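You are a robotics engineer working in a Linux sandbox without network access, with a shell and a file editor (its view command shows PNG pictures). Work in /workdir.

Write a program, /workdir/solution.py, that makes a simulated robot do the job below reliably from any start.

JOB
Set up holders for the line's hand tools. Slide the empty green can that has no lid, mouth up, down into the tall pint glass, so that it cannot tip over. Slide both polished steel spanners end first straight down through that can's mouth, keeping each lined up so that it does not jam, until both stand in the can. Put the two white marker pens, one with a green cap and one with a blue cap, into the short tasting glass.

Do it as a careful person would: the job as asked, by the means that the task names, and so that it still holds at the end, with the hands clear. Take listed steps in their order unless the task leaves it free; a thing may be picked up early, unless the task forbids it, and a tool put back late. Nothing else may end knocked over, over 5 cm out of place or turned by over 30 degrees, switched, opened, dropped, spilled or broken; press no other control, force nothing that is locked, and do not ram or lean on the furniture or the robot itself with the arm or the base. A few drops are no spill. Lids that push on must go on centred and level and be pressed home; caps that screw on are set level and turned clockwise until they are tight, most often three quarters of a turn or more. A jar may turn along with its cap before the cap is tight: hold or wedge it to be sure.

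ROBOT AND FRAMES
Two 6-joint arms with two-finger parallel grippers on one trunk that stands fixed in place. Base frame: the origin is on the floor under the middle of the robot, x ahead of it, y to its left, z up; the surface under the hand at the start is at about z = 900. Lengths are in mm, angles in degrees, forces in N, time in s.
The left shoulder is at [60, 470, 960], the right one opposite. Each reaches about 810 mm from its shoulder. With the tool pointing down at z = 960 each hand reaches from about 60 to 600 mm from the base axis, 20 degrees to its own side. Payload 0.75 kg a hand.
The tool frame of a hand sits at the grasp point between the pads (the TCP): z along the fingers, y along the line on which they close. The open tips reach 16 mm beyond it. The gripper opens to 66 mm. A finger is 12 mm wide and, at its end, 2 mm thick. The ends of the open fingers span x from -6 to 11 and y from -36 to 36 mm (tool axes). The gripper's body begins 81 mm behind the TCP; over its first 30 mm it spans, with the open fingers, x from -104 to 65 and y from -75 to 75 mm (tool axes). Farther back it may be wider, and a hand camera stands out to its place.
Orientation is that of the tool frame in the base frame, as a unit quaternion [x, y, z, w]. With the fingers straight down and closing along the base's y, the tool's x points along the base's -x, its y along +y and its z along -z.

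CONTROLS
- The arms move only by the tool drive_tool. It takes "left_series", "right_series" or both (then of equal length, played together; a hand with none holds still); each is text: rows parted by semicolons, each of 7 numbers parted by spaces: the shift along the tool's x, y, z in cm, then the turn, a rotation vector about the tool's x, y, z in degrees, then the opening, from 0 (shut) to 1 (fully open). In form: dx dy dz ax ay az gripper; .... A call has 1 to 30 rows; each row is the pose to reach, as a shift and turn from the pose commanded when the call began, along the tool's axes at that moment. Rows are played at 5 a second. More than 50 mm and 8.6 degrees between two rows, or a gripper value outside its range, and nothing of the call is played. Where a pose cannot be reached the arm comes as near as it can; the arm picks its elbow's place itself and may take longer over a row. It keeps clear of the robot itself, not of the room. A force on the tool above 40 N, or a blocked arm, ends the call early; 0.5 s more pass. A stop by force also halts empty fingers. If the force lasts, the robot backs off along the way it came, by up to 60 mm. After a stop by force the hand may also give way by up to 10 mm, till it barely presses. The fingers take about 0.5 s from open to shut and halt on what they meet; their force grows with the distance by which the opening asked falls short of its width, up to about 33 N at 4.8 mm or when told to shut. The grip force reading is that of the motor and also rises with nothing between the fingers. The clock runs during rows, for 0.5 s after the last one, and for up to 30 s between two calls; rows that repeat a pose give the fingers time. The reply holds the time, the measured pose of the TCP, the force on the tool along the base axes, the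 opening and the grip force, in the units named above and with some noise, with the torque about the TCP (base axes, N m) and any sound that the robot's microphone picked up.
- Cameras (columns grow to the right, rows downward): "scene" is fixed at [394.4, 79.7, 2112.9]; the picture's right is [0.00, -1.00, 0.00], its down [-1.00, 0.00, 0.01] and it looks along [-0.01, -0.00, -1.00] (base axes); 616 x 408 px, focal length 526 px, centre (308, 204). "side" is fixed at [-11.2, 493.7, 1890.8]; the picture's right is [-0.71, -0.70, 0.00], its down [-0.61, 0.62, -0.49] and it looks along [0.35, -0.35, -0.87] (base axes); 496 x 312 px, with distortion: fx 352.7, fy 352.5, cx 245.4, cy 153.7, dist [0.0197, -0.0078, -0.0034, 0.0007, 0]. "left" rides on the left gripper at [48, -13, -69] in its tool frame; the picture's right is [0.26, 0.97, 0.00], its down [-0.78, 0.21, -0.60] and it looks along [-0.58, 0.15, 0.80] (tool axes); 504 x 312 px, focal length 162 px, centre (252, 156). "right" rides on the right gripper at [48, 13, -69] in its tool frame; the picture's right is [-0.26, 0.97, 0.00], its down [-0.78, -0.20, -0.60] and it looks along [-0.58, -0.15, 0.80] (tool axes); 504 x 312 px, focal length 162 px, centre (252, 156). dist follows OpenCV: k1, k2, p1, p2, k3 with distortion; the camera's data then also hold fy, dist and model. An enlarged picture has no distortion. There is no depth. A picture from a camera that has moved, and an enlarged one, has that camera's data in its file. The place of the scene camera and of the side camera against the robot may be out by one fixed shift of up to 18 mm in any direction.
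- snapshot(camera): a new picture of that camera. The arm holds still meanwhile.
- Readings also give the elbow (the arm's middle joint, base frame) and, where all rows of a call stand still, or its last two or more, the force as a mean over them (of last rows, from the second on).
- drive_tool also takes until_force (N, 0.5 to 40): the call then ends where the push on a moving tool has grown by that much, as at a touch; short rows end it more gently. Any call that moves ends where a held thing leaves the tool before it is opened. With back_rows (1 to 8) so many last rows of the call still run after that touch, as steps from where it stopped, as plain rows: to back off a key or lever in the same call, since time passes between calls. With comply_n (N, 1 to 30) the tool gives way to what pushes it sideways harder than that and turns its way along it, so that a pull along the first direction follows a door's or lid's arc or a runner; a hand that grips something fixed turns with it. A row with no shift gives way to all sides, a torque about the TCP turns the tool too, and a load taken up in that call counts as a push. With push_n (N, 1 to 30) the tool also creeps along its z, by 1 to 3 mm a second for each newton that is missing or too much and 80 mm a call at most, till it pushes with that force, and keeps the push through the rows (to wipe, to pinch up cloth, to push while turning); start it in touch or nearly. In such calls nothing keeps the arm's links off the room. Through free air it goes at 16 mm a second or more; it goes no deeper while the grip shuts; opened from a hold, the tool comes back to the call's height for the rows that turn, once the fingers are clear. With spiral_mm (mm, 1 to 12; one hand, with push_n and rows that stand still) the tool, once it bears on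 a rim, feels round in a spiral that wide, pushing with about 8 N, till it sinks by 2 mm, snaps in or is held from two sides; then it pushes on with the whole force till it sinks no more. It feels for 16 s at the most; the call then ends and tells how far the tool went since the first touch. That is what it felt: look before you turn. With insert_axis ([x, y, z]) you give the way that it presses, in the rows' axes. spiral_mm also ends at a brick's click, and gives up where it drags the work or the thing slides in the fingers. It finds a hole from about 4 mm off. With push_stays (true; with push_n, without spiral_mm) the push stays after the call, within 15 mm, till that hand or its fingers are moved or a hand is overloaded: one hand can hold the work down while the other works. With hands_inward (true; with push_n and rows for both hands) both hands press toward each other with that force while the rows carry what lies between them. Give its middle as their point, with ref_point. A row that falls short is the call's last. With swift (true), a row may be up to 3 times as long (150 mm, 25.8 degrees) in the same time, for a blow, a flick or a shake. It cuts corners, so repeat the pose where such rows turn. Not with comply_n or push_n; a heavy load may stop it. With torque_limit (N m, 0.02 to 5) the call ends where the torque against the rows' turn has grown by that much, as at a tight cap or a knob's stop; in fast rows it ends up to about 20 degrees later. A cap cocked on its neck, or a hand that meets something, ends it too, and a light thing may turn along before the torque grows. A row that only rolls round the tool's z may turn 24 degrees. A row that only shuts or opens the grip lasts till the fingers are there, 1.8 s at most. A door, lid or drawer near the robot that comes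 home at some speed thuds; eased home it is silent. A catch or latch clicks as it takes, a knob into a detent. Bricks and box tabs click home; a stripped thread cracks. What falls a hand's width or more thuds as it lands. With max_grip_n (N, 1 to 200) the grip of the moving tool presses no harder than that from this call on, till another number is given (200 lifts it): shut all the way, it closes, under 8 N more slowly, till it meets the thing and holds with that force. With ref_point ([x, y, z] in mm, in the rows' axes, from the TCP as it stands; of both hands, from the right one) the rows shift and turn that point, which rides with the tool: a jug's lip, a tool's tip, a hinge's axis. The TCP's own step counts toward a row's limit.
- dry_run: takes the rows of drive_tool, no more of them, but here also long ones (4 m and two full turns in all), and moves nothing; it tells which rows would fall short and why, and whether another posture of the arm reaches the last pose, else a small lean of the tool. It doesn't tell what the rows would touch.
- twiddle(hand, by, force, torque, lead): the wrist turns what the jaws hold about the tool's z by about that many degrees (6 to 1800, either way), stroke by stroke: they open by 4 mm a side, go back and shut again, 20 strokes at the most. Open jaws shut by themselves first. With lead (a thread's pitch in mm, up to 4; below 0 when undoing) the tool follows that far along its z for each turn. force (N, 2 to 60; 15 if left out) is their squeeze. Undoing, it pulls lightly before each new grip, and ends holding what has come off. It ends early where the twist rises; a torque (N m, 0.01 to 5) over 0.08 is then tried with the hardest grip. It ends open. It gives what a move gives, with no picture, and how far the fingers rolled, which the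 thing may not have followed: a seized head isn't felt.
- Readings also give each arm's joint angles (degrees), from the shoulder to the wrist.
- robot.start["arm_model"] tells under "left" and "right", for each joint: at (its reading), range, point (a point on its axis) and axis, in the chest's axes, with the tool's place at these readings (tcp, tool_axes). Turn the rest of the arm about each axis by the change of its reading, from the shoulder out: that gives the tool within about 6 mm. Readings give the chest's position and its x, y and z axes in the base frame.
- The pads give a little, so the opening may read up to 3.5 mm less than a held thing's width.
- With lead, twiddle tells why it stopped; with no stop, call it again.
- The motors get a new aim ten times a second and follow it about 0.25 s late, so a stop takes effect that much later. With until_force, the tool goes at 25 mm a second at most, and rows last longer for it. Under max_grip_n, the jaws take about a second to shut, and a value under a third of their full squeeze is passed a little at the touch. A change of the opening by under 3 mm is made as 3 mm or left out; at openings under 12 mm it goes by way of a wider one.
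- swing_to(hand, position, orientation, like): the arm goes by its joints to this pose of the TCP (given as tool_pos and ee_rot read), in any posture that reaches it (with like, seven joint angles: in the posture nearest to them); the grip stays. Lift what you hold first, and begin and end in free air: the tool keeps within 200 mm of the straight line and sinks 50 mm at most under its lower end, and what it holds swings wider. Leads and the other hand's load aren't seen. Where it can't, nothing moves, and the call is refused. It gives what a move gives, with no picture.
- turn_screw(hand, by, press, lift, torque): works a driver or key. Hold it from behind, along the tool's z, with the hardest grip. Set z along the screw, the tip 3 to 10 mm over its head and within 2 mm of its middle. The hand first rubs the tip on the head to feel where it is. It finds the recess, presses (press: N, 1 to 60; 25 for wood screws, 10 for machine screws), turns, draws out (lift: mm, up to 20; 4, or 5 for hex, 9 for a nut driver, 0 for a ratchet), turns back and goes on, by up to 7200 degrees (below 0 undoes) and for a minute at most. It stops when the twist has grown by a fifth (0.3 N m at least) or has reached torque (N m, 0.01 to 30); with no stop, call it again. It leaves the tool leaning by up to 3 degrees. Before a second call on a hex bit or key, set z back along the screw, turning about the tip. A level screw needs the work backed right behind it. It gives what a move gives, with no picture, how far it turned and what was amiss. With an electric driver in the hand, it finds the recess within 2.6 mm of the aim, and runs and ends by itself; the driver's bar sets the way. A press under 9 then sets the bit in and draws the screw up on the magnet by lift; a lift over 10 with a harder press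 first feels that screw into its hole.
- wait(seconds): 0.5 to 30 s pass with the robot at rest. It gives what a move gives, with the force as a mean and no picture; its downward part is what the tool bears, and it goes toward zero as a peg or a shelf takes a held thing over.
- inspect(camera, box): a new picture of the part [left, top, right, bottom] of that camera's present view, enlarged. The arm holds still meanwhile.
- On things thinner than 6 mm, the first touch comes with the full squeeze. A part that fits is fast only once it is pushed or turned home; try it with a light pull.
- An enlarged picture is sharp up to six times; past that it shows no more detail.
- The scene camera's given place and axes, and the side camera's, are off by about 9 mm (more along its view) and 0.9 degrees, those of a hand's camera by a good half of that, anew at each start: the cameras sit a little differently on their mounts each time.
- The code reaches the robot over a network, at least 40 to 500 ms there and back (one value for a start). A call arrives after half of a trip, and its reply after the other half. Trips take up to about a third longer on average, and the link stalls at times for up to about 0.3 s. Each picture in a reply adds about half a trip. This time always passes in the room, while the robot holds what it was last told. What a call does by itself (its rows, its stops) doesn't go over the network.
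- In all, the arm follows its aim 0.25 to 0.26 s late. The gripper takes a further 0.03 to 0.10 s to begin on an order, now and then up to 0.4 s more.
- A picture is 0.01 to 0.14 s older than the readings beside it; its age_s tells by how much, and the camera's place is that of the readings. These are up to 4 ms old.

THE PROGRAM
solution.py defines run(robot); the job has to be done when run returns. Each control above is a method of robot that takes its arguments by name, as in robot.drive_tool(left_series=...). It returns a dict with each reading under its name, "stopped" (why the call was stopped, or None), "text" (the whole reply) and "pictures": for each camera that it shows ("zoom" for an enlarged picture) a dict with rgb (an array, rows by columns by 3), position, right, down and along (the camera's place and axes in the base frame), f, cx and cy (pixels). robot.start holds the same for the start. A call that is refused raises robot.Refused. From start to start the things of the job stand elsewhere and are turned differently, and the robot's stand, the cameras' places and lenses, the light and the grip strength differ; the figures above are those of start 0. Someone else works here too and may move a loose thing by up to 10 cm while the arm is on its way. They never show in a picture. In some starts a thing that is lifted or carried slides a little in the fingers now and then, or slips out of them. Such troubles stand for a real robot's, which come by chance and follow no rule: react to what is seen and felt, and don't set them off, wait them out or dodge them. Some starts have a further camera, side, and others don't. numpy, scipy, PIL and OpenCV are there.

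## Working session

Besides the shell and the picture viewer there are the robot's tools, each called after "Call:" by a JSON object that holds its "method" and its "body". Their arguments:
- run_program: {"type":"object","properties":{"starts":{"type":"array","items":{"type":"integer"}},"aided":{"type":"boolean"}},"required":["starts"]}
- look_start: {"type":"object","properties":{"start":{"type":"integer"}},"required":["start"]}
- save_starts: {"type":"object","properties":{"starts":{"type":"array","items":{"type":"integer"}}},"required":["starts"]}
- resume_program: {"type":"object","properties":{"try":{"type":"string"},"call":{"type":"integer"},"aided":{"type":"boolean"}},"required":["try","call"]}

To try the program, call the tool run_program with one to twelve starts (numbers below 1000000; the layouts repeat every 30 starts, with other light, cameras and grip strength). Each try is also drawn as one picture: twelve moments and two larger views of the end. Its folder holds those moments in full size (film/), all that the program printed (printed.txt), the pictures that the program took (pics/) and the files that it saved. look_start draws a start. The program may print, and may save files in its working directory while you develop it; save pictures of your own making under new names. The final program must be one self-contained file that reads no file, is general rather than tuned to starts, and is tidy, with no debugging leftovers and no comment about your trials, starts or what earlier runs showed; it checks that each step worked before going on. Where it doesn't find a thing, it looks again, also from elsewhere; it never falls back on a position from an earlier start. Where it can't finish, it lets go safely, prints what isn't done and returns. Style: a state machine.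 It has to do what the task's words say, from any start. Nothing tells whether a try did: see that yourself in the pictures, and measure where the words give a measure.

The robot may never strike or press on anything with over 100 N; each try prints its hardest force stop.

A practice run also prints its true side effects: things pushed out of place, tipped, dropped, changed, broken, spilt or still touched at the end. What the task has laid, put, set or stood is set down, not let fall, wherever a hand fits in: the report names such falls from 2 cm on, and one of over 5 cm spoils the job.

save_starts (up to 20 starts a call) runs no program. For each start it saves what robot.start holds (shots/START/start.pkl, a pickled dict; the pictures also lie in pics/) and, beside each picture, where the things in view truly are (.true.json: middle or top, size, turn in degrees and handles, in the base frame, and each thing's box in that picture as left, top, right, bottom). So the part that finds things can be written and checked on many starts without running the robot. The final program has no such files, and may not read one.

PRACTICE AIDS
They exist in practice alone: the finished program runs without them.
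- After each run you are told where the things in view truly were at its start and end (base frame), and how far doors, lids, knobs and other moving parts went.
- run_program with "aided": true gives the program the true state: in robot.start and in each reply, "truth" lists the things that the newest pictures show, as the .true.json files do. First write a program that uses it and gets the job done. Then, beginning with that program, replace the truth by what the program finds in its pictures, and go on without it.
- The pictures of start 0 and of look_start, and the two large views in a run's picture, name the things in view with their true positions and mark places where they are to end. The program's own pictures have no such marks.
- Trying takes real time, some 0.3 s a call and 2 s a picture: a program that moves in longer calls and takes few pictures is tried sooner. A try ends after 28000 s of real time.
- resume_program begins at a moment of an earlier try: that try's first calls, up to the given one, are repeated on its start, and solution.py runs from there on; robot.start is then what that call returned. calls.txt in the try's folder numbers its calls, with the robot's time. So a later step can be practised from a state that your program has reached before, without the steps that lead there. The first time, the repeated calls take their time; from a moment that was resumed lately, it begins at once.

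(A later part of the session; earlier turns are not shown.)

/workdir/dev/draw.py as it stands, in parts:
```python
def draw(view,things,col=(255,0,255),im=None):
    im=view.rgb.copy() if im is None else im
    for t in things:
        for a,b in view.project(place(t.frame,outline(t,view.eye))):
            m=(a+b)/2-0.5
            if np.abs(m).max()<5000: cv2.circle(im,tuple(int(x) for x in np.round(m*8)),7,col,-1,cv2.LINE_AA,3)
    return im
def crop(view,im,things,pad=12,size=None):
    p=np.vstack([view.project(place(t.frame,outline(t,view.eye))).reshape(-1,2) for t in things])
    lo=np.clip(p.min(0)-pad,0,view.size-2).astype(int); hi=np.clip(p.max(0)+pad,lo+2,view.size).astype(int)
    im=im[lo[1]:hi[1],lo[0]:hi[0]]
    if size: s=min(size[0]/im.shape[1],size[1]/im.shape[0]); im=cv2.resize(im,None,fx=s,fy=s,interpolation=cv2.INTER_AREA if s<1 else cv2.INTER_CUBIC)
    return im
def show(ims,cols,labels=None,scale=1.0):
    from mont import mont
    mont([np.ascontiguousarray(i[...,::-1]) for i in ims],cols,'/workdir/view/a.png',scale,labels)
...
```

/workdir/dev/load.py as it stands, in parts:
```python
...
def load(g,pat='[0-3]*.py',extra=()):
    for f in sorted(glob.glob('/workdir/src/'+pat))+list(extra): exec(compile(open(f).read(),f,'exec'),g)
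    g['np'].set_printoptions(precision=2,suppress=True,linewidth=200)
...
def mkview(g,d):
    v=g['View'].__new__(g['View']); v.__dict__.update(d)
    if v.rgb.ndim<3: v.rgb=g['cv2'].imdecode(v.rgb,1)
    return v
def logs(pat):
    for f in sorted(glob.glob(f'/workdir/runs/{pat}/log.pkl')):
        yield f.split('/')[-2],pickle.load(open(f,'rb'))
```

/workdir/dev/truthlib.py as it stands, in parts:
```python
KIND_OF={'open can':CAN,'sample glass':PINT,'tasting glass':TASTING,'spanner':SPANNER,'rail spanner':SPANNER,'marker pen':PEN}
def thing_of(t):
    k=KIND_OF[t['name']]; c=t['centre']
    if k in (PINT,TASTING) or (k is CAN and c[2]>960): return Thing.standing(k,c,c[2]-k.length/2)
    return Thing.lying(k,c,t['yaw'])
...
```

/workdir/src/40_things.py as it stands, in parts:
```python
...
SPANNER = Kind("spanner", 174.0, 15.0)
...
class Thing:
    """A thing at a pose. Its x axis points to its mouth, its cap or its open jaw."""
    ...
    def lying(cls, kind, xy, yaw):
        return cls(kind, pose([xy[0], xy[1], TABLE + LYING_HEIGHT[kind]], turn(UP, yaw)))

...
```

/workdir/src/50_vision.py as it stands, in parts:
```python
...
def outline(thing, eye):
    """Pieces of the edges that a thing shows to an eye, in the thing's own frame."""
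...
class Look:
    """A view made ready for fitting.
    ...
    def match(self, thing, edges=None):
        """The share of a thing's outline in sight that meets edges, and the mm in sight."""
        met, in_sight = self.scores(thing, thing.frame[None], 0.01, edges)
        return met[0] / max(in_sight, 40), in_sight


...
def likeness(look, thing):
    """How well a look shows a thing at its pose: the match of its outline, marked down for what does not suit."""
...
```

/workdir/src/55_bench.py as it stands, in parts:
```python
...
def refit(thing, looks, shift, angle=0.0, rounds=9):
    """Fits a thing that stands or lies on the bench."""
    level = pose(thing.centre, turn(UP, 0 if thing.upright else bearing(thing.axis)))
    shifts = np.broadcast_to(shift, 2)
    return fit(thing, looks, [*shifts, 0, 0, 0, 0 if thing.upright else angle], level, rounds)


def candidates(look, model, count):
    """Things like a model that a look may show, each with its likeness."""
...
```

```bash
cd /workdir; cat src/50_vision.py src/55_bench.py
```

```text
# ------------------------------------------------------------------ vision

# Round things as (place along the axis, radius): what makes their silhouette, and the rings drawn on them.
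PROFILES = {CAN: [(-77, 26), (-69, 33), (59, 33), (77, 29.3)], PEN: [(-67.5, 8.5), (23, 9), (66, 8.7), (67.5, 7.5)]}
RINGS = {CAN: [(77, 29.3), (77, 26.7)], PEN: [(-58, 8.6), (21, 8.8)],
         PINT: [(75, 42.0), (75, 39.5)], TASTING: [(46, 39.8), (46, 37.4)]}


def circle(x, radius, count=36):
    angles = np.linspace(0, 2 * math.pi, count + 1)
    return np.column_stack([np.full(count + 1, x), radius * np.cos(angles), radius * np.sin(angles)])


def pieces(line, length=5.0):
    """A line through points, cut into short pieces (pairs of points)."""
    cuts = [np.linspace(a, b, math.ceil(np.linalg.norm(b - a) / length) + 1) for a, b in zip(line, line[1:])]
    return np.concatenate([np.stack([cut[:-1], cut[1:]], 1) for cut in cuts])


def spanner_pieces():
    """The spanner's edges, with the steel to their left; z is half its thickness there."""
    def round_about(centre, radius, half_thickness, count):
        return circle(half_thickness, radius, count)[:, [1, 2, 0]] + [*centre, 0]

    handle = np.array([(-68.5, -7.5, 2), (-63, -6.5, 2), (-55, -6, 2), (0, -6, 2), (20, -6.4, 2), (43, -7.2, 2), (60, -9.2, 2)])
    jaw = np.array([(82.5, 12, 3), (69, 7.2, 3), (67.6, 0, 3), (73, -5.5, 3), (86.5, -2.4, 3)])[::-1]
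    lines = [handle, handle[::-1] * [1, -1, 1], jaw, round_about(OPEN_HEAD, 14.7, 3, 24)[3:24],
             round_about(RING_HEAD, 10.6, 4.5, 16), round_about(RING_HEAD, 7.0, 4.5, 10)[::-1]]
    return np.concatenate([pieces(line) for line in lines])


SPANNER_PIECES = spanner_pieces()


def outline(thing, eye):
    """Pieces of the edges that a thing shows to an eye, in the thing's own frame."""
    kind, eye = thing.kind, place(inverse(thing.frame), eye)
    if kind is SPANNER:
        along, sight = SPANNER_PIECES[:, 1] - SPANNER_PIECES[:, 0], eye - SPANNER_PIECES[:, 0]
        averted = np.sign(np.cross(along, sight)[:, 2]) * np.sign(eye[2])
        return SPANNER_PIECES * np.where([False, False, True], averted[:, None, None], 1)
    found = []
    if kind in PROFILES:
        points = np.vstack([circle(*ring) for ring in PROFILES[kind]])
        local = (points - eye) @ axes_along(unit(-eye), [0.6, 0.48, 0.64])
        hull = cv2.convexHull(np.float32(local[:, 1:] / np.maximum(local[:, :1], 1) * 1000), returnPoints=False).ravel()
        found.append(pieces(points[np.append(hull, hull[0])], 6.0))
    for x, radius in RINGS[kind]:
        ring = pieces(circle(x, radius, 12 if kind is PEN else 36), 10.0)
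        seen_whole = kind not in PROFILES or (kind is CAN and eye[0] > x)
        found.append(ring if seen_whole else ring[ring.mean(1)[:, 1:] @ eye[1:] > radius ** 2])
    return np.concatenate(found)


def edge_field(rgb):
    """For each pixel a vector at twice the angle of the edge there, about 1 long where that edge stands out."""
    image = cv2.GaussianBlur(rgb.astype(np.float32), (0, 0), 1.0)
    gx, gy = (cv2.Sobel(image, -1, *order, scale=0.125) for order in ((1, 0), (0, 1)))
    xx, yy, xy = (cv2.transform(product, np.ones((1, 3), np.float32)) for product in (gx * gx, gy * gy, gx * gy))
    usual = 1.2 * cv2.GaussianBlur(np.sqrt(xx + yy), (0, 0), 6.0) + 1.5
    return np.dstack([yy - xx, -2 * xy]) / (xx + yy + usual ** 2)[..., None]


def edge_vectors(along):
    """What edge_field gives for a clear edge that runs along each of these directions."""
    u, v = unit(along + 1e-9).T
    return np.column_stack([u * u - v * v, 2 * u * v])


class Look:
    """A view made ready for fitting.

    Screens are point clouds whose hulls hide things, unless they lie well beyond the point of interest.
    A vessel hides them too, except through its mouth."""

    def __init__(self, view, screens=(), interest=None, vessel=None):
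        self.view, self.clear = view, np.ones(view.rgb.shape[:2], np.uint8)
        if vessel:
            self.paint(place(vessel.frame, np.vstack([circle(*ring) for ring in PROFILES[vessel.kind]])), 0)
            self.paint(place(vessel.frame, circle(vessel.kind.length / 2, vessel.kind.bore)), 1)
        for points in screens:
            if interest is None or view.depth(points).min() < view.depth(interest) + 25:
                self.paint(points, 0)
        self.clear[view.rgb.max(2) == 0] = 0
        self.clear = cv2.erode(self.clear, np.ones((5, 5), np.uint8), borderValue=0).astype(np.float32)
        self.fields = {0: edge_field(view.rgb) * self.clear[..., None]}

    def paint(self, points, value):
        corners = np.clip(self.view.project(points[self.view.depth(points) > 10]), -9999, 9999).astype(np.int32)
        if len(corners) > 2:
            cv2.fillConvexPoly(self.clear, cv2.convexHull(corners), value)

    def sees(self, points):
        return (self.view.sample(self.clear, points[None])[0] > 0.5) & (self.view.depth(points) > 20)

    def colours(self, points):
        return self.view.sample(self.view.rgb, points[None])[0][self.sees(points)].astype(float) + 1

    def field(self, level):
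        """The edge field, blurred the more the higher the level."""
        if level not in self.fields:
            self.fields[level] = cv2.GaussianBlur(self.field(level - 1), (0, 0), 1.6 ** (level - 1))
        return self.fields[level]

    def scores(self, thing, frames, blur, edges=None):
        """How many mm of a thing's outline meet edges, for poses near its own, and how many mm are in sight."""
        edges = outline(thing, self.view.eye) if edges is None else edges
        ends = place(thing.frame, edges)
        along = np.diff(self.view.project(ends), axis=1)[:, 0]
        scale = np.maximum(self.view.depth(ends[:, 0]), 1) / self.view.f
        lengths = np.linalg.norm(along, axis=1) * scale * (scale * self.view.f > 20)
        level = int(np.clip(math.log(blur / np.median(scale), 1.6) + 1, 0, 7))
        points = (frames[:, :3, :3] @ edges.mean(1).T + frames[:, :3, 3:]).transpose(0, 2, 1)
        met = self.view.sample(self.field(level), points).reshape(len(frames), -1) @ (edge_vectors(along) * lengths[:, None]).ravel()
        return met * 1.25 ** level, lengths[self.sees(ends[:, 0])].sum()

    def match(self, thing, edges=None):
        """The share of a thing's outline in sight that meets edges, and the mm in sight."""
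        met, in_sight = self.scores(thing, thing.frame[None], 0.01, edges)
        return met[0] / max(in_sight, 40), in_sight


def facing(thing, eye, alongs):
    """Points at some places along a round thing, on the side that it turns to an eye."""
    across = axes_along(thing.axis, eye - thing.centre)
    ring = thing.kind.radius * across[:, 1:] @ np.array([[-0.7, -0.35, 0, 0.35, 0.7], [0.7, 0.94, 1, 0.94, 0.7]])
    return (thing.centre + np.outer(alongs, thing.axis)[:, None] + ring.T).reshape(-1, 3)


def cap_colour(look, pen):
    """The colour of a pen's cap and plug against its white barrel: "green", "blue" or None."""
    cap, barrel = (look.colours(facing(pen, look.view.eye, alongs))
                   for alongs in ([-63, *range(28, 64, 4)], range(-52, 17, 4)))
    if min(len(cap), len(barrel)) < 3:
        return None
    red, green, blue = np.median(cap, 0) / np.median(barrel, 0)
    if red < 0.7 and max(green, blue) > 1.3 * red:
        return "green" if green > blue else "blue"
    return None


def likeness(look, thing):
    """How well a look shows a thing at its pose: the match of its outline, marked down for what does not suit."""
    share, eye = look.match(thing)[0], look.view.eye
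    if thing.kind is PEN and not cap_colour(look, thing):
        return 0.0
    if thing.kind is SPANNER:
        edges = outline(thing, eye)
        heads = [look.match(thing, edges[sign * edges[:, 0, 0] > 60]) for sign in (-1, 1)]
        return min([share] + [1.7 * head for head, in_sight in heads if in_sight > 40])
    if thing.kind is CAN:
        skin = look.colours(facing(thing, eye, range(-60, 75, 6)))
        green = np.mean(skin[:, 1] > 1.03 * skin[:, ::2].mean(1) + 1) if len(skin) > 10 else 1.0
        return share * min(1.0, green / 0.12)
    return share


def fit(thing, looks, spread, pivot=None, rounds=9):
    """The pose near a thing's own that best explains the looks.

    spread tells how far it may shift along, and turn about, the axes of the pivot (its own, if left out)."""
    pivot = thing.frame if pivot is None else pivot
    spread, chance = np.asarray(spread, float), np.random.default_rng(0)

    def frames(x):
        moves = np.tile(np.eye(4), (len(x), 1, 1))
        moves[:, :3, 3] = x[:, :3] * spread[:3]
        moves[:, :3, :3] = Rotation.from_rotvec(x[:, 3:] * spread[3:], degrees=True).as_matrix()
        return pivot @ moves @ (inverse(pivot) @ thing.frame)

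    reach = max(spread[:3].max(), spread[3:].max() * thing.kind.length / 100)
    x = np.vstack([np.zeros(6), chance.normal(size=(1500, 6)) * chance.uniform(0.3, 1.2, (1500, 1))]) * (spread > 0)
    best = thing
    for step in np.geomspace(0.3, 0.2 / reach, rounds):
        poses = frames(x)
        score = sum(look.scores(best, poses, max(0.6 * step * reach, 0.6))[0] for look in looks) - 1.5 * (x ** 2).sum(1)
        order = np.argsort(-score)[:40]
        best, x = Thing(thing.kind, poses[order[0]]), x[order]
        a, b, c = chance.integers(0, 40, (3, 500))
        steps = 0.5 * (x[b] - x[c]) * (chance.random((500, 1)) < 0.5) + step * chance.normal(size=(500, 6)) * chance.random((500, 1))
        x = np.vstack([x, x[np.minimum(a, b)] + steps * (spread > 0)])
    return best


def spots(look, thing, count):
    """Copies of a thing at the origin, moved to where its outline, seen from above, best meets a look's edges."""
    level, yaws = (thing.end()[2], [0]) if thing.upright else (thing.centre[2], range(0, 180, 4))
    grid = level_grid(WORK_LOW, WORK_HIGH, 0.75, level)
    field = edge_field(look.view.sample(look.view.rgb, grid)) * look.view.sample(look.clear, grid)[..., None]
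    field = cv2.GaussianBlur(cv2.resize(field, None, fx=1 / 3, fy=1 / 3, interpolation=cv2.INTER_AREA), (0, 0), 0.5)
    edges = place(thing.frame, outline(thing, thing.centre + 2000 * UP + 0.1 * EX))
    edges = edges[np.abs(edges[:, 0, 2] - level) < 12] - thing.centre
    edges = np.concatenate([pieces(edge, 1.0) for edge in edges])
    scores = []
    for yaw in yaws:
        flat = (edges @ turn(UP, yaw).T)[..., 1::-1]
        kernel = np.zeros((81, 81, 2), np.float32)
        for sign in (-1, 1):
            cells = np.round(sign * flat.mean(1) / 2.25).astype(int) + 40
            np.add.at(kernel, (cells[:, 1], cells[:, 0]), edge_vectors(flat[:, 1] - flat[:, 0]))
        scores.append(sum(cv2.filter2D(field[..., i], -1, kernel[..., i], borderType=cv2.BORDER_CONSTANT) for i in (0, 1)))
    best, turned = np.max(scores, 0), np.argmax(scores, 0)
    peaks = np.argwhere((best == cv2.dilate(best, np.ones((9, 9), np.uint8))) & (best > 0.1 * len(edges)))
    peaks = peaks[np.argsort(-best[tuple(peaks.T)])[:count]]
    return [thing.moved(pose([*(WORK_LOW + 0.75 + 2.25 * peak), 0], turn(UP, yaws[turned[tuple(peak)]]))) for peak in peaks]


# ------------------------------------------------------ what is on the bench

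SURE = {PINT: 0.38, TASTING: 0.38, CAN: 0.28, SPANNER: 0.33, PEN: 0.33}     # likeness that counts as found


def refit(thing, looks, shift, angle=0.0, rounds=9):
    """Fits a thing that stands or lies on the bench."""
    level = pose(thing.centre, turn(UP, 0 if thing.upright else bearing(thing.axis)))
    shifts = np.broadcast_to(shift, 2)
    return fit(thing, looks, [*shifts, 0, 0, 0, 0 if thing.upright else angle], level, rounds)


def candidates(look, model, count):
    """Things like a model that a look may show, each with its likeness."""
    turns = [np.eye(3)] if model.upright else [np.eye(3), turn(UP, 180)]
    turns += [turn(EX, 180), turn(EY, 180)] if model.kind is SPANNER else []
    found = []
    for spot in spots(look, model, count):
        fitted = [refit(Thing(spot.kind, spot.frame @ pose(axes=way)), [look], 3 if model.upright else (10, 3), 2, 6)
                  for way in turns]
        found.append(max(((likeness(look, thing), thing) for thing in fitted), key=lambda entry: entry[0]))
    return sorted(found, key=lambda entry: -entry[0])


def overlap(a, b):
    """Whether two things would have to be in the same place."""
    lines = [thing.centre[:2] + np.outer(np.linspace(-0.4, 0.4, 17) * thing.kind.length, thing.axis[:2]) for thing in (a, b)]
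    gaps = np.linalg.norm(lines[0][:, None] - lines[1], axis=2).min(1)
    reach = 0.7 * (a.kind.radius + b.kind.radius)
    return gaps.min() < reach if a.upright or b.upright else np.mean(gaps < reach) > 0.4


def find_can(look, screens):
    """The open can, and the pint glass too if the can stands in it; an empty list if there is none."""
    on_bench, raised = (candidates(look, Thing.standing(CAN, (0, 0), TABLE + lift), 3) for lift in (0, PINT.floor))
    for score, can in raised[:1]:
        around = Look(look.view, [*screens, can.skin()[can.skin()[:, 2] > TABLE + PINT.length - 30]])
        pint = refit(Thing.standing(PINT, can.centre), [around], 4)
        if score > SURE[CAN] and around.match(pint)[0] > 0.3 and pint.holds(can):
            return [can, pint]
    if not on_bench or on_bench[0][0] < SURE[CAN]:
        on_bench = candidates(look, Thing.lying(CAN, (0, 0), 0), 12)
    return [can for score, can in on_bench[:1] if score > SURE[CAN]]


class Bench:
    """What is known of the things. Those in holders are remembered; all others are looked for anew."""

    def __init__(self):
        self.free = []                              # holders, and rods that lie
        self.stowed = {SPANNER: [], PEN: []}        # placed from the mouths of their holders
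        self.clutter = None

    def of(self, kind):
        return [thing for thing in self.free if thing.kind is kind]

    def holder_for(self, kind):
        return next(iter(self.of(HOLDER_FOR[kind])), None)

    def inside(self, kind):
        """The things of a kind that stand in their holder."""
        holder = self.holder_for(kind)
        if holder is None:
            return []
        if kind is CAN:
            return [can for can in self.of(CAN) if holder.holds(can)]
        return [thing.moved(pose(holder.end())) for thing in self.stowed[kind]]

    def waiting(self, kind):
        return [thing for thing in self.of(kind) if kind is not CAN or thing not in self.inside(CAN)]

    @property
    def things(self):
        return self.free + self.inside(SPANNER) + self.inside(PEN)

    def replace(self, old, new=None):
        self.free = [thing for thing in self.free if thing is not old] + [new] * (new is not None)

    def stow(self, thing):
        if thing.kind is CAN:
            self.free.append(thing)
        else:
            self.stowed[thing.kind].append(thing.moved(pose(-self.holder_for(thing.kind).end())))

    def missing(self, held=None):
        """The kinds of which not all things are accounted for."""
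        return [kind for kind, count in COUNT.items()
                if len(self.of(kind)) + len(self.stowed.get(kind, ())) + (kind is held) < count]

    def search(self, view, screens, held=None, anew=False):
        """Adds what a view shows of the things that are missing; anew, it first forgets all that the view could show."""
        look = Look(view, screens)
        if anew:
            self.free = [thing for thing in self.free if look.sees(thing.skin()).mean() < 0.7]
        if CAN in self.missing(held):
            for thing in find_can(look, screens):
                self.replace(next(iter(self.of(thing.kind)), None), thing)
        look = Look(view, [*screens, *(can.skin() for can in self.of(CAN))])
        wanted = self.missing(held) + [kind for kind in self.stowed if anew and self.stowed[kind]]
        for kind in (PINT, TASTING, PEN, SPANNER):
            if kind in wanted:
                model = Thing.standing(kind, (0, 0)) if kind.bore else Thing.lying(kind, (0, 0), 0)
                for score, thing in candidates(look, model, 4 if kind.bore else 24):
                    room = len(self.of(kind)) + (kind is held) < COUNT[kind]
                    if score > SURE[kind] and room and not any(overlap(thing, other) for other in self.free):
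                        self.free.append(thing)
        for kind, stowed in self.stowed.items():
            del stowed[COUNT[kind] - len(self.of(kind)) - (kind is held):]

    def note_clutter(self, view):
        """Marks what is strongly coloured and none of the job's: the crate, the controls and the like."""
        hsv = cv2.cvtColor(cv2.GaussianBlur(view.rgb, (0, 0), 2), cv2.COLOR_RGB2HSV)
        others = Look(view, [thing.skin() for thing in self.things]).clear > 0
        marks = cv2.morphologyEx(np.uint8((hsv[..., 1] > 125) & (hsv[..., 2] > 60) & others), cv2.MORPH_OPEN, np.ones((7, 7)))
        gaps = cv2.distanceTransform(1 - marks, cv2.DIST_L2, 3) * (view.eye[2] - TABLE) / view.f
        self.clutter = View(np.float32(np.clip(1.3 - gaps / 35, 0, 1)), view.frame, view.f, view.centre)

    def risk(self, points):
        """Grows with the low points that may be in clutter: they, and the bench under them, show among it."""
        low = points[points[:, 2] < TABLE + 190]
        if self.clutter is None or not len(low):
            return 0.0
        under = low * [1, 1, 0] + TABLE * UP
        return 8 * float(self.clutter.sample(self.clutter.rgb, np.array([low, under])).min(0).max())
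```

```bash
cd /workdir; cat src/60_planner.py; cat exp/e7.py dev/harness.py dev/load.py dev/draw.py dev/truthlib.py dev/plantest.py dev/mk.sh
```

```text
# ---------------------------------------------------------------- planning

@dataclass(frozen=True)
class Handling:
    """How a kind of thing is gripped and which way it takes into its holder."""
    widths: tuple       # the opening that shows a good grip
    force: float
    mass: float
    release: dict       # the opening that lets it go, by the end that is on top
    first: tuple        # half way down and at the floor: (sideways offset of the foot, lean) ...
    second: tuple       # ... and the same where one stands in the holder already


HANDLING = {
    CAN: Handling((53.0, 63.0), 4.5, 0.02, {1: 66}, ((0, 0), (0, 0)), ()),
    SPANNER: Handling((14.0, 32.0), 200, 0.08, {-1: 33, 1: 44}, ((0, 0), (0, 6)), ((7, 0), (14, 1))),
    PEN: Handling((12.0, 23.0), 20, 0.02, {-1: 32, 1: 32}, ((-3, 0), (-4, 15)), ((17, 0), (19, 3))),
}
GRIP_PLACES = {SPANNER: {-1: (76.5, 40.0), 1: (73.5, 50.0)}, PEN: {-1: (46.0, 38.0), 1: (46.0, 38.0)}}
HOVER, ABOVE, ENTRY = 65.0, 32.0, 8.0


@dataclass
class Pick:
    cost: float
    way: list               # poses: hover, near, grasp
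    lift: np.ndarray        # pose
    width: float
    hold: Hold
    arm: Arm = None
    hover: np.ndarray = None    # posture


@dataclass
class Put:
    yaw: float
    above: np.ndarray       # posture
    way: list               # poses: above, entry, half way, end
    drop: float
    cost: float


def rod_picks(thing, inward):
    """Ways to take a lying spanner or pen from above, near one of its ends."""
    rolls = (0, -8, 8, -16, 16) if thing.kind is PEN else (0,)
    for top, flip, tilt, roll, skew in itertools.product((-1, 1), (0, 180), range(-32, 41, 8), rolls, (0, -8, 8)):
        reach, width = GRIP_PLACES[thing.kind][top]
        spot = thing.centre + top * reach * thing.axis
        yaw = bearing(-top * thing.axis) + skew
        axes = turn(heading(yaw), roll) @ tool_axes(yaw, tilt, 180 + flip)
        width -= 7 * (abs(roll) > 10)
        tips = np.array([(x, y * (width / 2 + 2.5), TIP_Z) for x in TIP_EDGES for y in (-1, 1)]) - TIP
        depth = (spot[2] - TABLE - (1.0 if thing.kind is PEN else -2.0) + (tips @ axes[2]).min()) / -axes[2, 2]
        grasp = pose(spot - axes @ (TIP - depth * UP), axes)
        hold = Hold(thing.moved(pose(spot, turn(UP, skew)) @ pose(-spot)), grasp, top)
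        cost = flip / 120 + (tilt / 24) ** 2 + (roll / 10) ** 2 + abs(skew) / 5
        for back in (0, 30):
            hover = shifted(grasp, HOVER * UP + back * inward)
            yield Pick(cost + back / 60, [hover, shifted(grasp, 20 * UP), grasp], hover, width, hold)


def can_picks(can, inward):
    """Ways to take the can by its body. Only deep in the fingers is the gap wide enough, so they come over its neck."""
    if can.upright:
        fronts, beyond = [(abs(off) / 30, heading(bearing(-inward) + off)) for off in range(-45, 46, 15)], 31
    else:
        fronts, beyond = [(0.0, -UP)], 27
    for (dislike, front), side, pitch in itertools.product(fronts, (1, 0), (74, 82, 90, 98)):
        front = axes_along(can.axis, front)[:, 2]
        axes = np.column_stack([front, np.cross(can.axis, front), can.axis]) @ tool_axes(0, pitch, 0 if side else 180)
        edge = axes @ [-EDGE_SLOPES[side], 0, 1]
        corner = can.end() - 35 * can.axis + beyond * edge / (edge @ front)
        grasp = pose(corner - axes @ [TIP_EDGES[side], 0, TIP_Z], axes)
        near = shifted(grasp, 48 * can.axis)
        yield Pick(dislike + (1 - side) * 2 + ((pitch - 86) / 10) ** 2, [shifted(near, -85 * front), near, grasp],
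                   shifted(grasp, HOVER * UP), 66.0, Hold(can, grasp, 1))


class Planner:
    """Chooses grips, ways into holders, places to watch from and routes."""

    def __init__(self, arms, bench):
        self.arms, self.bench = arms, bench

    def clearance(self, points, ignore=()):
        near = [thing.distance(points).min() for thing in self.bench.things if thing not in ignore]
        return min(near + [points[:, 2].min() - TABLE])

    def rate(self, pick, arm, thing):
        """Fills in how an arm does a pick and what that adds to its cost; tells whether it can."""
        hover, near, grasp = pick.way
        q = arm.posture(grasp)
        back = q is not None and arm.through(q, [near, hover], 40)
        up = back and arm.through(q, [pick.lift], 40)
        if not up:
            return False
        fingers = np.vstack([place(at, finger_points(pick.width)) for at in (near, grasp)])
        room = min([other.distance(fingers).min() for other in self.bench.things if other is not thing] + [99])
        points = np.vstack([arm_points(arm, p, HAND_BODY) for p in [q] + back + up])
        space = self.clearance(np.vstack([points, place(hover, finger_points(66))]))
        pick.arm, pick.hover = arm, back[-1]
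        pick.cost += (1.5 * max(arm.strain(q), arm.strain(back[0])) + 0.3 * arm.strain(pick.hover)
                      + max(0, (12 - room) / 4) ** 2 + max(0, (25 - space) / 10) ** 2 + self.bench.risk(points))
        return room > 3 and space > 7

    def picks(self, thing):
        """The picks that one arm or the other can do, the cheapest first."""
        waiting = []
        for arm in self.arms:
            inward = heading(bearing(arm.shoulder - thing.centre))
            waiting += [(pick, arm) for pick in (can_picks if thing.kind is CAN else rod_picks)(thing, inward)]
        rated = []
        for pick, arm in sorted(waiting, key=lambda entry: entry[0].cost):
            while rated and rated[0].cost <= pick.cost:
                yield rated.pop(0)
            if self.rate(pick, arm, thing):
                bisect.insort(rated, pick, key=lambda pick: pick.cost)
        yield from rated

    def way_in(self, arm, hold, holder, inside, yaw, tilt):
        """Poses that take a held thing from above a holder down to its floor, and the height left to fall."""
        kind, handling = hold.thing.kind, HANDLING[hold.thing.kind]
        if inside:
            top = inside[0].end(np.sign(inside[0].axis[2]))
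            side, stations = heading(bearing(holder.end() - top)), handling.second
        else:
            side, stations = heading(yaw + (90 * arm.side if kind is PEN else 0)), handling.first
        inward = heading(bearing(arm.shoulder - holder.centre))

        def station(depth, offset, lean, tilt):
            up = unit(holder.axis + side * math.tan(math.radians(lean)) + inward * math.tan(math.radians(tilt)))
            return hold.tool_pose(holder.end() - depth * holder.axis + offset * side, up, yaw)

        floor = holder.kind.length - holder.kind.floor
        dip = kind.radius * math.sin(math.radians(tilt))
        entry = stations[0][0] if kind is PEN else 0.3 * stations[0][0]
        over = max([ABOVE] + [thing.skin()[:, 2].max() - holder.end()[2] + 20 for thing in inside])
        way = [station(-over - dip, entry, 0, 1.3 * tilt), station(-ENTRY - dip, entry, 0, tilt),
               station(0.45 * floor, *stations[0], 0)]
        fingers = np.vstack([finger_points(np.mean(handling.widths)), finger_points(handling.release[hold.top])])
        for drop in range(0, 48, 2):
            end = station(floor - drop, *stations[1], 0)
            points = place(end, fingers)
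            if min(thing.distance(points).min() for thing in [holder, *inside]) > 3:
                return way + [end], drop
        return None, None

    def put_for(self, arm, hold, holder, inside, near=None):
        """The best way for a held thing into a holder, or None; near is a posture to go on from."""
        radial = bearing(holder.centre - arm.shoulder)
        options = sorted((abs(off) / 25 + (tilt / 4) ** 2, radial + off, tilt)
                         for off in (0, -12, 12, -24, 24, -40, 40, -60, 60) for tilt in (0, 4, 8, 12, 17))
        best = None
        for cost, yaw, tilt in options:
            if best and cost >= best.cost:
                break
            way, drop = self.way_in(arm, hold, holder, inside, yaw, tilt)
            q = arm.posture(way[0]) if way else None
            path = q is not None and arm.through(q, way[1:], 35)
            if not path:
                continue
            points = np.vstack([arm_points(arm, p, HAND_BODY) for p in path])
            space = self.clearance(points)
            total = (cost + drop / 8 + max(0, (drop - 12) / 2) ** 2 + max(map(arm.strain, path))
                     + 0.3 * arm.strain(q) + max(0, (25 - space) / 10) ** 2 + self.bench.risk(points))
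            if near is not None:
                total += np.abs(q - near).max() / 15
            if space > 7 and (best is None or total < best.cost):
                best = Put(yaw, q, way, drop, total)
        return best

    def transfer(self, thing, holder, inside):
        """The best pick from which the thing can go straight into the holder, and its cost."""
        best, lowest, puts = None, math.inf, {}
        for pick in self.picks(thing):
            if pick.cost >= lowest:
                break
            key = (pick.arm.name, pick.hold.top, *np.round(pick.hold.up[[0, 2]], 1))
            if key not in puts:
                puts[key] = self.put_for(pick.arm, pick.hold, holder, inside)
            if puts[key] and pick.cost + puts[key].cost < lowest:
                best, lowest = pick, pick.cost + puts[key].cost
        return best, lowest

    def lookout(self, arm, target, crossing, avoid, spare=()):
        """A posture from which a hand's camera sees a point from the side, well across the heading crossing."""
        radial = bearing(target - arm.shoulder)
        eye = (arm.camera @ nudge(arm.errors[12:]))[:3, 3]
        hand = np.vstack([HAND_BODY, finger_points(66)[::4]])
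        options = []
        for off, dip, distance, roll in itertools.product(range(-45, 46, 15), (12, 22, 32), range(240, 521, 40), (-90, 90)):
            yaw = radial + off
            cost = distance / 50 + ((abs(wrap(yaw - crossing)) - 75) / 20) ** 2 + ((dip - 24) / 12) ** 2
            options.append((cost + sum(3 * (abs(wrap(yaw - used)) < 12) for used in spare), yaw, dip, distance, roll))
        best, lowest = None, math.inf
        for cost, yaw, dip, distance, roll in sorted(options):
            if cost >= lowest:
                break
            sight = tool_axes(yaw, 90 - dip, roll)
            axes = sight @ turn(EY, 12)
            q = arm.posture(pose(target - distance * sight[:, 2] - axes @ eye, axes))
            if q is None:
                continue
            points = arm_points(arm, q, hand)
            line = target - np.outer(np.arange(90, distance, 20), sight[:, 2])
            gap = np.linalg.norm(points[:, None] - avoid, axis=2).min() if len(avoid) else 999
            total = cost + 0.3 * arm.strain(q) + self.bench.risk(points) + 5 * (self.clearance(line) < 25)
            if self.clearance(points) > 45 and gap > 90 and total < lowest:
                best, lowest = q, total
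        return best

    def route(self, arm, goal, hold=None, avoid=()):
        """Postures by which an arm gets to a goal, lifted as far as it takes to keep well clear."""
        riders = np.vstack([HAND_BODY, finger_points(66)[::4]] + ([hold.thing.skin()] if hold else []))

        def leg(a, b):
            count = max(2, math.ceil(np.abs((b - a) / [3, 3, 3, 8, 6, 10]).max()))
            danger = 0.0
            for share in np.arange(1, count + 1) / count:
                points = arm_points(arm, a + (b - a) * share, riders)
                space = self.clearance(points)
                if len(avoid):
                    space = min(space, np.linalg.norm(points[:, None] - avoid, axis=2).min() - 30)
                danger += max(0, (55 - space) / 25) ** 2 + 1000 * (space < 5) + self.bench.risk(points)
            return danger

        lifts = [np.array([0, -back, bend, 0, 0, 0]) for back, bend in ((0, 0), (8, 0), (16, 0), (28, 0), (20, 12), (36, 18))]
        starts = [(leg(arm.q, arm.q + lift) if lift.any() else 0, arm.q + lift) for lift in lifts]
        ends = [(leg(goal + lift, goal) if lift.any() else 0, goal + lift) for lift in lifts]
        routes = [(up + leg(a, b) + down + (arm.q - a + goal - b)[1] / 16, [a, b, goal])
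                  for (up, a), (down, b) in itertools.product(starts, ends) if min(a[1], b[1]) > arm.limits[1, 0] + 5]
        danger, stops = min(routes, key=lambda route: route[0])
        if danger >= 1000:
            raise Trouble(f"no clear route for the {arm.name} arm")
        return [b for a, b in zip([arm.q] + stops, stops) if np.abs(b - a).max() > 0.01]



LOG=[]; MORE['log']=LOG
class B:
    def risk(s,p): return 0
def experiment(robot):
    arms=[Arm(robot,'left'),Arm(robot,'right')]; C=Cameras(robot,arms); quick_cal(robot,arms,C) or full_cal(robot,arms,C)
    C.scene_of(box([500,50,950],600))
    b=B(); b.things=[thing_of(t) for t in robot.truth if t['name'] in KIND_OF]; P=Planner(arms,b)
    holder={CAN:[t for t in b.things if t.kind is PINT][0],PEN:[t for t in b.things if t.kind is TASTING][0]}
    def travel(a,q,hold=None,avoid=()):
        a.swing(P.route(a,q,hold,avoid),0.7 if hold else 1.0)
    def near(kind,c):
        ts=[t for t in robot.truth if KIND_OF.get(t['name']) is kind]
        t=min(ts,key=lambda t:np.linalg.norm(t['centre']-c),default=None)
        return t and f"true-pred {t['centre']-c} tilt {t.get('tilt')} ft {t['foot_top_z']}"
    for kind in (CAN,SPANNER,PEN):
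        inside=[]; H=HANDLING[kind]
        for th in [t for t in b.things if t.kind is kind]:
            t0=time.time(); nm=kind.name[:3]
            pick,c=P.transfer(th,holder[kind],inside); a=pick.arm; other=arms[1-arms.index(a)]; hold=pick.hold
            def st(tag): LOG.append(f"  {tag} miss {a.miss()} op {a.opening} F {np.array(robot.last.get(a.name+'_ft_force',[0]))} {near(kind,hold.thing.moved(a.pose).centre)} {robot.n}")
            def shot(tag,view): keep(nm+'_'+tag,view,robot,tool=a.pose,opening=a.opening,hold=hold.thing.frame,top=hold.top,arm=a.name,thing=th.frame,inside=[t.frame for t in inside],tools=[x.pose for x in arms],qs=[x.q for x in arms],kind=kind.name,holder=holder[kind].frame,grasp=pick.way[-1])
            LOG.append(f'{nm} {a.name} top {hold.top} pitch {180-angle_between(hold.up,UP):.0f}')
            travel(a,pick.hover); a.rest(); shot('hover',C.hand_of(a)); shot('hoverscene',C.scene_of(box(th.centre,90)))
            a.grip=pick.width/66
            a.glide(pick.way[1],step=12); m=a.miss(); n=robot.n; ok=a.settle(1.2,TIP)
            a.glide(pick.way[-1],step=4); m=a.miss(); n=robot.n; kind is SPANNER or a.settle(1.2,TIP,3)
            a.set_grip(0,H.force); hold=Hold(pick.hold.thing.moved(pick.way[-1]),a.pose,hold.top); shot('shut',C.hand_of(a)); st('shut')
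            b.things.remove(th); a.load=H.mass
            a.glide(pick.lift,step=12); shot('lift',C.hand_of(a)); st('lift')
            put=P.put_for(a,hold,holder[kind],inside)
            travel(a,put.above,hold); a.rest()
            mouth=holder[kind].end()
            lo=P.lookout(other,mouth+55*UP,put.yaw,arm_points(a,put.above,HAND_BODY)); travel(other,lo,avoid=arm_points(a,a.q,HAND_BODY)); other.rest()
            span=np.vstack([box(mouth-20*UP,45),box(a.pose[:3,3],30)])
            shot('above',C.hand_of(other,span,6)); st('above'); shot('abovescene',C.scene_of(span))
            a.glide(put.way[1],step=8); a.settle(1.5,hold.foot); shot('entry',C.hand_of(other,span,6)); shot('entryscene',C.scene_of(span)); shot('entryown',C.hand_of(a)); st('entry')
            a.glide(shifted(put.way[1],-22*UP),step=4); shot('in',C.hand_of(other,span,6)); st('in'); assert abs(a.miss()[2])<9
            a.glide(*put.way[2:],step=8); shot('end',C.hand_of(other,box(mouth,60),6)); st(f'end drop {put.drop}')
            a.set_grip(H.release[hold.top]); a.load=0; shot('rel',C.hand_of(other,box(mouth,60),6)); st('rel')
            here=a.pose; back=heading(put.yaw+180)
            up=50 if kind is CAN else 14; a.glide(shifted(here,up*UP),step=7); a.grip=1.0; a.glide(shifted(here,(up+25)*UP+40*back),shifted(here,(up+40)*UP+70*back))
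            done=hold.thing.moved(shifted(put.way[-1],-put.drop*UP)); b.things.append(done); inside.append(done)
            if kind is CAN: holder[SPANNER]=done
            travel(a,a.home,avoid=arm_points(other,other.q,HAND_BODY)); shot('done',C.hand_of(other,box(mouth-30*UP,100),6)); LOG.append(f'  done {near(kind,done.centre)}')
            travel(other,other.home); shot('donescene',C.scene_of(box(mouth,60)))

import pickle,time
np.set_printoptions(precision=1,suppress=True,linewidth=200)
class Spy:
    def __init__(s,robot):
        s.r=robot; s.start=robot.start; s.Refused=robot.Refused; s.truth=robot.start.get('truth'); s.last=robot.start; s.n=0
    def __getattr__(s,name):
        def call(**k):
            r=getattr(s.r,name)(**k); s.n+=1
            if r.get('truth'): s.truth=r['truth']
            s.last=r
            return r
        return call
def start_key(robot): return tuple(round(float(x),1) for x in robot.start['pictures']['scene']['position'])
def quick_cal(robot,arms,C):
    e=KNOWN_CAL.get(start_key(robot))
    if e is None: return False
    C.errors=np.array(e[0])
    for a,x in zip(arms,e[1:]):
        a.errors=np.array(x)
    return True
SHOTS=[]; MORE={}
def keep(label,view,robot,**more):
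    d=dict(view.__dict__); d['rgb']=cv2.imencode('.png',view.rgb)[1]
    SHOTS.append(dict(label=label,view=d,truth=robot.truth,**more))
def dump(): pickle.dump(dict(shots=SHOTS,**MORE),open('log.pkl','wb'))
def true_of(robot,name): return [t for t in robot.truth if t['name']==name]
def go(a,p):
    a.swing([a.posture(p)])
def box(p,r): return np.array(p)+r*np.array(list(itertools.product((-1,1),repeat=3)))
def full_cal(robot,arms,C):
    ov=C.overview(); G=[]; t0=time.time()
    for a in arms:
        for q in SURVEY_POSTURES:
            a.swing([q]); a.rest(); G.append(C.glimpse(a))
        a.swing([a.home])
    t1=time.time(); good=C.calibrate(ov,G)
    print('cal',''.join('+' if any(g is x for x in good) else '-' for g in G),round(t1-t0),round(time.time()-t1))
    MORE.update(err=[C.errors]+[a.errors for a in arms],key=start_key(robot))
    keep('overview',ov.moved(C.scene_frame()),robot,truth0=robot.start['truth'])
    for a,q,raw in G: keep('cal_'+a.name,raw.moved(a.camera_frame(q,raw.frame)),robot,q=q,raw=raw.frame)
def run(robot):
    try: experiment(Spy(robot))
    finally: dump()
import pickle,sys,glob,os,re
def load(g,pat='[0-3]*.py',extra=()):
    for f in sorted(glob.glob('/workdir/src/'+pat))+list(extra): exec(compile(open(f).read(),f,'exec'),g)
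    g['np'].set_printoptions(precision=2,suppress=True,linewidth=200)
class Rb:
    class Refused(Exception): pass
    def __init__(s,k): s.start=pickle.load(open(f'/workdir/shots/{k%30}/start.pkl','rb'))
def mkview(g,d):
    v=g['View'].__new__(g['View']); v.__dict__.update(d)
    if v.rgb.ndim<3: v.rgb=g['cv2'].imdecode(v.rgb,1)
    return v
def logs(pat):
    for f in sorted(glob.glob(f'/workdir/runs/{pat}/log.pkl')):
        yield f.split('/')[-2],pickle.load(open(f,'rb'))
def draw(view,things,col=(255,0,255),im=None):
    im=view.rgb.copy() if im is None else im
    for t in things:
        for a,b in view.project(place(t.frame,outline(t,view.eye))):
            m=(a+b)/2-0.5
            if np.abs(m).max()<5000: cv2.circle(im,tuple(int(x) for x in np.round(m*8)),7,col,-1,cv2.LINE_AA,3)
    return im
def crop(view,im,things,pad=12,size=None):
    p=np.vstack([view.project(place(t.frame,outline(t,view.eye))).reshape(-1,2) for t in things])
    lo=np.clip(p.min(0)-pad,0,view.size-2).astype(int); hi=np.clip(p.max(0)+pad,lo+2,view.size).astype(int)
    im=im[lo[1]:hi[1],lo[0]:hi[0]]
    if size: s=min(size[0]/im.shape[1],size[1]/im.shape[0]); im=cv2.resize(im,None,fx=s,fy=s,interpolation=cv2.INTER_AREA if s<1 else cv2.INTER_CUBIC)
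    return im
def show(ims,cols,labels=None,scale=1.0):
    from mont import mont
    mont([np.ascontiguousarray(i[...,::-1]) for i in ims],cols,'/workdir/view/a.png',scale,labels)
def arms_at(n,d,s):
    r=Rb(int(n.split('start')[1])); arms=[Arm(r,'left'),Arm(r,'right')]
    for a,e,q in zip(arms,d['err'][1:],s['qs']):
        a.errors=e; a.q=q; a.opening=s['opening'] if a.name==s['arm'] else 66
    return arms
def tint(look,im):
    im=im.copy(); m=look.clear<.5; im[m]=(im[m]*0.6+np.array([0,100,100])).astype(np.uint8); return im
KINDS={k.name:k for k in (CAN,PINT,TASTING,SPANNER,PEN)}

KIND_OF={'open can':CAN,'sample glass':PINT,'tasting glass':TASTING,'spanner':SPANNER,'rail spanner':SPANNER,'marker pen':PEN}
def thing_of(t):
    k=KIND_OF[t['name']]; c=t['centre']
    if k in (PINT,TASTING) or (k is CAN and c[2]>960): return Thing.standing(k,c,c[2]-k.length/2)
    return Thing.lying(k,c,t['yaw'])
def layout(s):
    import glob,json
    T={}
    for f in glob.glob(f'/workdir/shots/{s%30}/pics/*.true.json'):
        for t in json.load(open(f))['things']:
            if t['name'] in KIND_OF: T[(t['name'],tuple(t['centre']))]=t
    return [thing_of(t) for _,t in sorted(T.items())]
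import sys,time; sys.path.insert(0,'/workdir/dev')
from load import *
load(globals(),pat='[0-46]*.py',extra=['/workdir/dev/truthlib.py'])
class B:
    def risk(s,p): return 0
for s in map(int,sys.argv[1:]) if len(sys.argv)>1 else range(30):
    r=Rb(s); arms=[Arm(r,'left'),Arm(r,'right')]; b=B(); b.things=layout(s); P=Planner(arms,b); o=f'{s:2d}'; t0=time.time()
    holder={CAN:[t for t in b.things if t.kind is PINT][0],PEN:[t for t in b.things if t.kind is TASTING][0]}
    for kind in (CAN,SPANNER,PEN):
        inside=[]
        for th in [t for t in b.things if t.kind is kind]:
            pick,c=P.transfer(th,holder[kind],inside)
            b.things.remove(th)
            if pick is None: o+=f' |{kind.name[:3]} NONE'; continue
            put=P.put_for(pick.arm,pick.hold,holder[kind],inside); a=pick.arm
            other=arms[1-arms.index(a)]
            lo=P.lookout(other,holder[kind].end()+50*UP,put.yaw,arm_points(a,put.above,HAND_BODY))
            a.q=a.through(pick.hover,pick.way[1:]+[pick.lift],20)[-1]; rt=P.route(a,put.above,pick.hold); a.q=a.home
            pitch=180-angle_between(pick.hold.up,UP); tl=angle_between(place(put.way[1],pick.hold.up)-put.way[1][:3,3],UP)
            o+=f' |{kind.name[:3]} {a.name[0]}{pick.hold.top:+d}{"f" if pick.hold.up[0]>0 else ""} {pick.cost:.0f}+{put.cost:.0f} p{pitch:.0f} t{tl:.0f} y{wrap(put.yaw-bearing(holder[kind].centre-a.shoulder)):.0f} d{put.drop} r{len(rt)}'+(' NOLOOK' if lo is None else '')
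            done=pick.hold.thing.moved(shifted(put.way[-1],-put.drop*UP)); b.things.append(done); inside.append(done)
            if kind is CAN: holder[SPANNER]=done
    print(o,f'{time.time()-t0:.0f}s',flush=True)
#!/bin/bash
cd /workdir; cat "$@" > solution.py
```

View /workdir/start0/pics/000_scene.png

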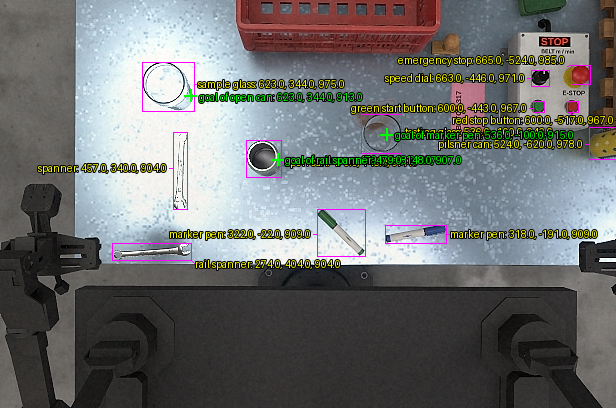

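```bash
cd /workdir; ls runs | tail -12; ls exp; ls /tmp/*.py 2>/dev/null; cat dev/show.py dev/mont.py; ls runs/019_start1; cat runs/019_start1/printed.txt | head -30
```

```text
011_start6
012_start6
013_start6
014_start6
015_start6
016_start6
017_start6
018_start0
018_start6
019_start1
019_start3
019_start8
e1.py
e2.py
e3.py
e4.py
e5.py
e6.py
e7.py
e8.py
e9.py
/tmp/f.py
/tmp/t.py
import sys,re,cv2; sys.path.insert(0,'/workdir/dev')
from mont import mont
from load import logs
# show.py RUNGLOB label-regex cols scale [first last]
ims=[];lab=[]
for n,d in logs(sys.argv[1]):
    for i,s in enumerate(d['shots']):
        if re.fullmatch(sys.argv[2],s['label']): ims.append(s['view']['rgb']); lab.append(f"{n.split('start')[1]}:{i} {s['label']}")
if len(sys.argv)>5: k=slice(int(sys.argv[5]),int(sys.argv[6])); ims=ims[k]; lab=lab[k]
mont([cv2.imdecode(i,1)[...,::-1] for i in ims],int(sys.argv[3]),'/workdir/view/a.png',float(sys.argv[4]),lab); print(len(ims))
import sys,cv2,numpy as np
def mont(files,cols,out,scale=1.0,labels=None):
    ims=[cv2.imread(f) if isinstance(f,str) else f for f in files]
    if scale!=1: ims=[cv2.resize(i,None,fx=scale,fy=scale,interpolation=cv2.INTER_CUBIC if scale>1 else cv2.INTER_AREA) for i in ims]
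    h=max(i.shape[0] for i in ims);w=max(i.shape[1] for i in ims)
    rows=(len(ims)+cols-1)//cols
    M=np.zeros((rows*h,cols*w,3),np.uint8)
    for k,i in enumerate(ims):
        r,c=divmod(k,cols);M[r*h:r*h+i.shape[0],c*w:c*w+i.shape[1]]=i
        if labels: cv2.putText(M,str(labels[k]),(c*w+4,r*h+16),0,0.5,(0,255,255),1)
    cv2.imwrite(out,M)
calls.txt
film
film.png
log.pkl
pics
printed.txt
solution.py
cal ++++++++++++++++ 78 7
```

```bash
cd /workdir; cat /tmp/t.py; cat > /tmp/s.py <<'E'
import sys,time; sys.path.insert(0,'/workdir/dev')
from load import *
load(globals(),pat='[0-6]*.py',extra=['/workdir/dev/truthlib.py','/workdir/dev/draw.py'])
ims=[]
for n,d in logs('019*'):
    s=d['shots'][0]; v=mkview(globals(),s['view']); look=Look(v)
    for sc,t in candidates(look,Thing.lying(SPANNER,(0,0),0),24)[:5]:
        edges=outline(t,v.eye)
        heads=[look.match(t,edges[sign*edges[:,0,0]>60]) for sign in (-1,1)]
        print(n,round(sc,2),round(look.match(t)[0],2),np.array(heads).ravel(),t.centre)
    for t in s['truth0']:
        if KIND_OF.get(t['name']) is SPANNER:
            th=refit(thing_of(t),[look],8,3); ims.append(crop(v,v.rgb,[th],size=(400,400))); ims.append(crop(v,draw(v,[th]),[th],size=(400,400)))
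            print('  true',th.centre,look.match(th),likeness(look,th))
show(ims,4)
E
python3 /tmp/s.py
```

```text
import sys,time; sys.path.insert(0,'/workdir/dev')
from load import *
load(globals(),pat='[0-6]*.py',extra=['/workdir/dev/truthlib.py','/workdir/dev/draw.py'])
ims=[]
for n,d in logs('019_start[138]'):
    s=d['shots'][0]; v=mkview(globals(),s['view']); T=[thing_of(t) for t in s['truth0'] if t['name'] in KIND_OF]
    t0=time.time(); b=Bench(); b.search(v,[],anew=True); b.note_clutter(v); L=Look(v)
    print(n,round(time.time()-t0,1),[(t.kind.name[:3],round(likeness(L,t),2).item() if likeness(L,t) else 0,round(min(np.linalg.norm(t.end()-u.end()) for u in T if u.kind is t.kind))) for t in b.free])
    for k in (SPANNER,PEN): print('   ',k.name,[round(float(x),2) for x,t in candidates(L,Thing.lying(k,(0,0),0),24) if min(np.linalg.norm(t.centre-u.centre) for u in T if u.kind is k)>40][:5])
    print('    lying can',[round(float(x),2) for x,t in candidates(L,Thing.lying(CAN,(0,0),0),12)][:5])
    im=draw(v,b.free); im[...,1]=np.maximum(im[...,1],b.clutter.rgb*255)
    ims.append(v.sample(im,level_grid(WORK_LOW,WORK_HIGH,1.8,TABLE))[::-1,::-1])
show(ims,3)
019_start1 0.33 0.55 [  0.19 121.91   0.48 107.27] [428.68 214.89 904.5 ]
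019_start1 0.33 0.55 [  0.19 121.91   0.48 107.27] [428.68 214.92 904.5 ]
019_start1 0.27 0.38 [  0.16 120.69   0.4  105.51] [310.91 326.09 904.5 ]
019_start1 0.27 0.32 [  0.17 123.88   0.16 109.23] [753.36  62.13 904.5 ]
019_start1 0.27 0.32 [  0.17 123.88   0.16 109.23] [753.34  62.12 904.5 ]
  true [428.68 214.89 904.5 ] (np.float64(0.5507177045826772), np.float64(476.46628789848967)) 0.32941177206178424
  true [310.9 326.1 904.5] (np.float64(0.37968315507665645), np.float64(469.13987710316877)) 0.26153934642839693
019_start3 0.64 0.64 [  0.49 125.32   0.53 109.52] [316.04 241.9  904.5 ]
019_start3 0.64 0.64 [  0.49 125.32   0.53 109.52] [316.05 241.91 904.5 ]
019_start3 0.52 0.52 [  0.35 124.54   0.38 108.53] [494.77 188.94 904.5 ]
019_start3 0.31 0.31 [  0.29 123.67   0.18 107.69] [ 374.65 -292.48  904.5 ]
019_start3 0.22 0.24 [  0.13 124.06   0.17 108.18] [ 247.92 -179.14  904.5 ]
  true [494.78 188.95 904.5 ] (np.float64(0.5225509089613055), np.float64(486.0040271651418)) 0.5225509089613055
  true [316.07 241.94 904.5 ] (np.float64(0.6394830560011636), np.float64(489.91834425330387)) 0.6394830560011636
019_start8 0.58 0.58 [  0.44 124.78   0.47 108.94] [547.5   81.07 904.5 ]
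019_start8 0.55 0.55 [  0.35 125.35   0.51 109.33] [449.34 209.24 904.5 ]
019_start8 0.55 0.55 [  0.35 125.35   0.52 109.33] [449.33 209.21 904.5 ]
019_start8 0.17 0.34 [  0.1  122.7    0.11 107.49] [ 703.74 -443.22  904.5 ]
019_start8 0.17 0.28 [  0.1  124.38   0.11 109.27] [341.65  58.34 904.5 ]
  true [547.49  81.05 904.5 ] (np.float64(0.5802683282575438), np.float64(487.7464440440083)) 0.5802683282575438
  true [449.34 209.24 904.5 ] (np.float64(0.5472887120982427), np.float64(490.6291947032564)) 0.5472887120982427
```

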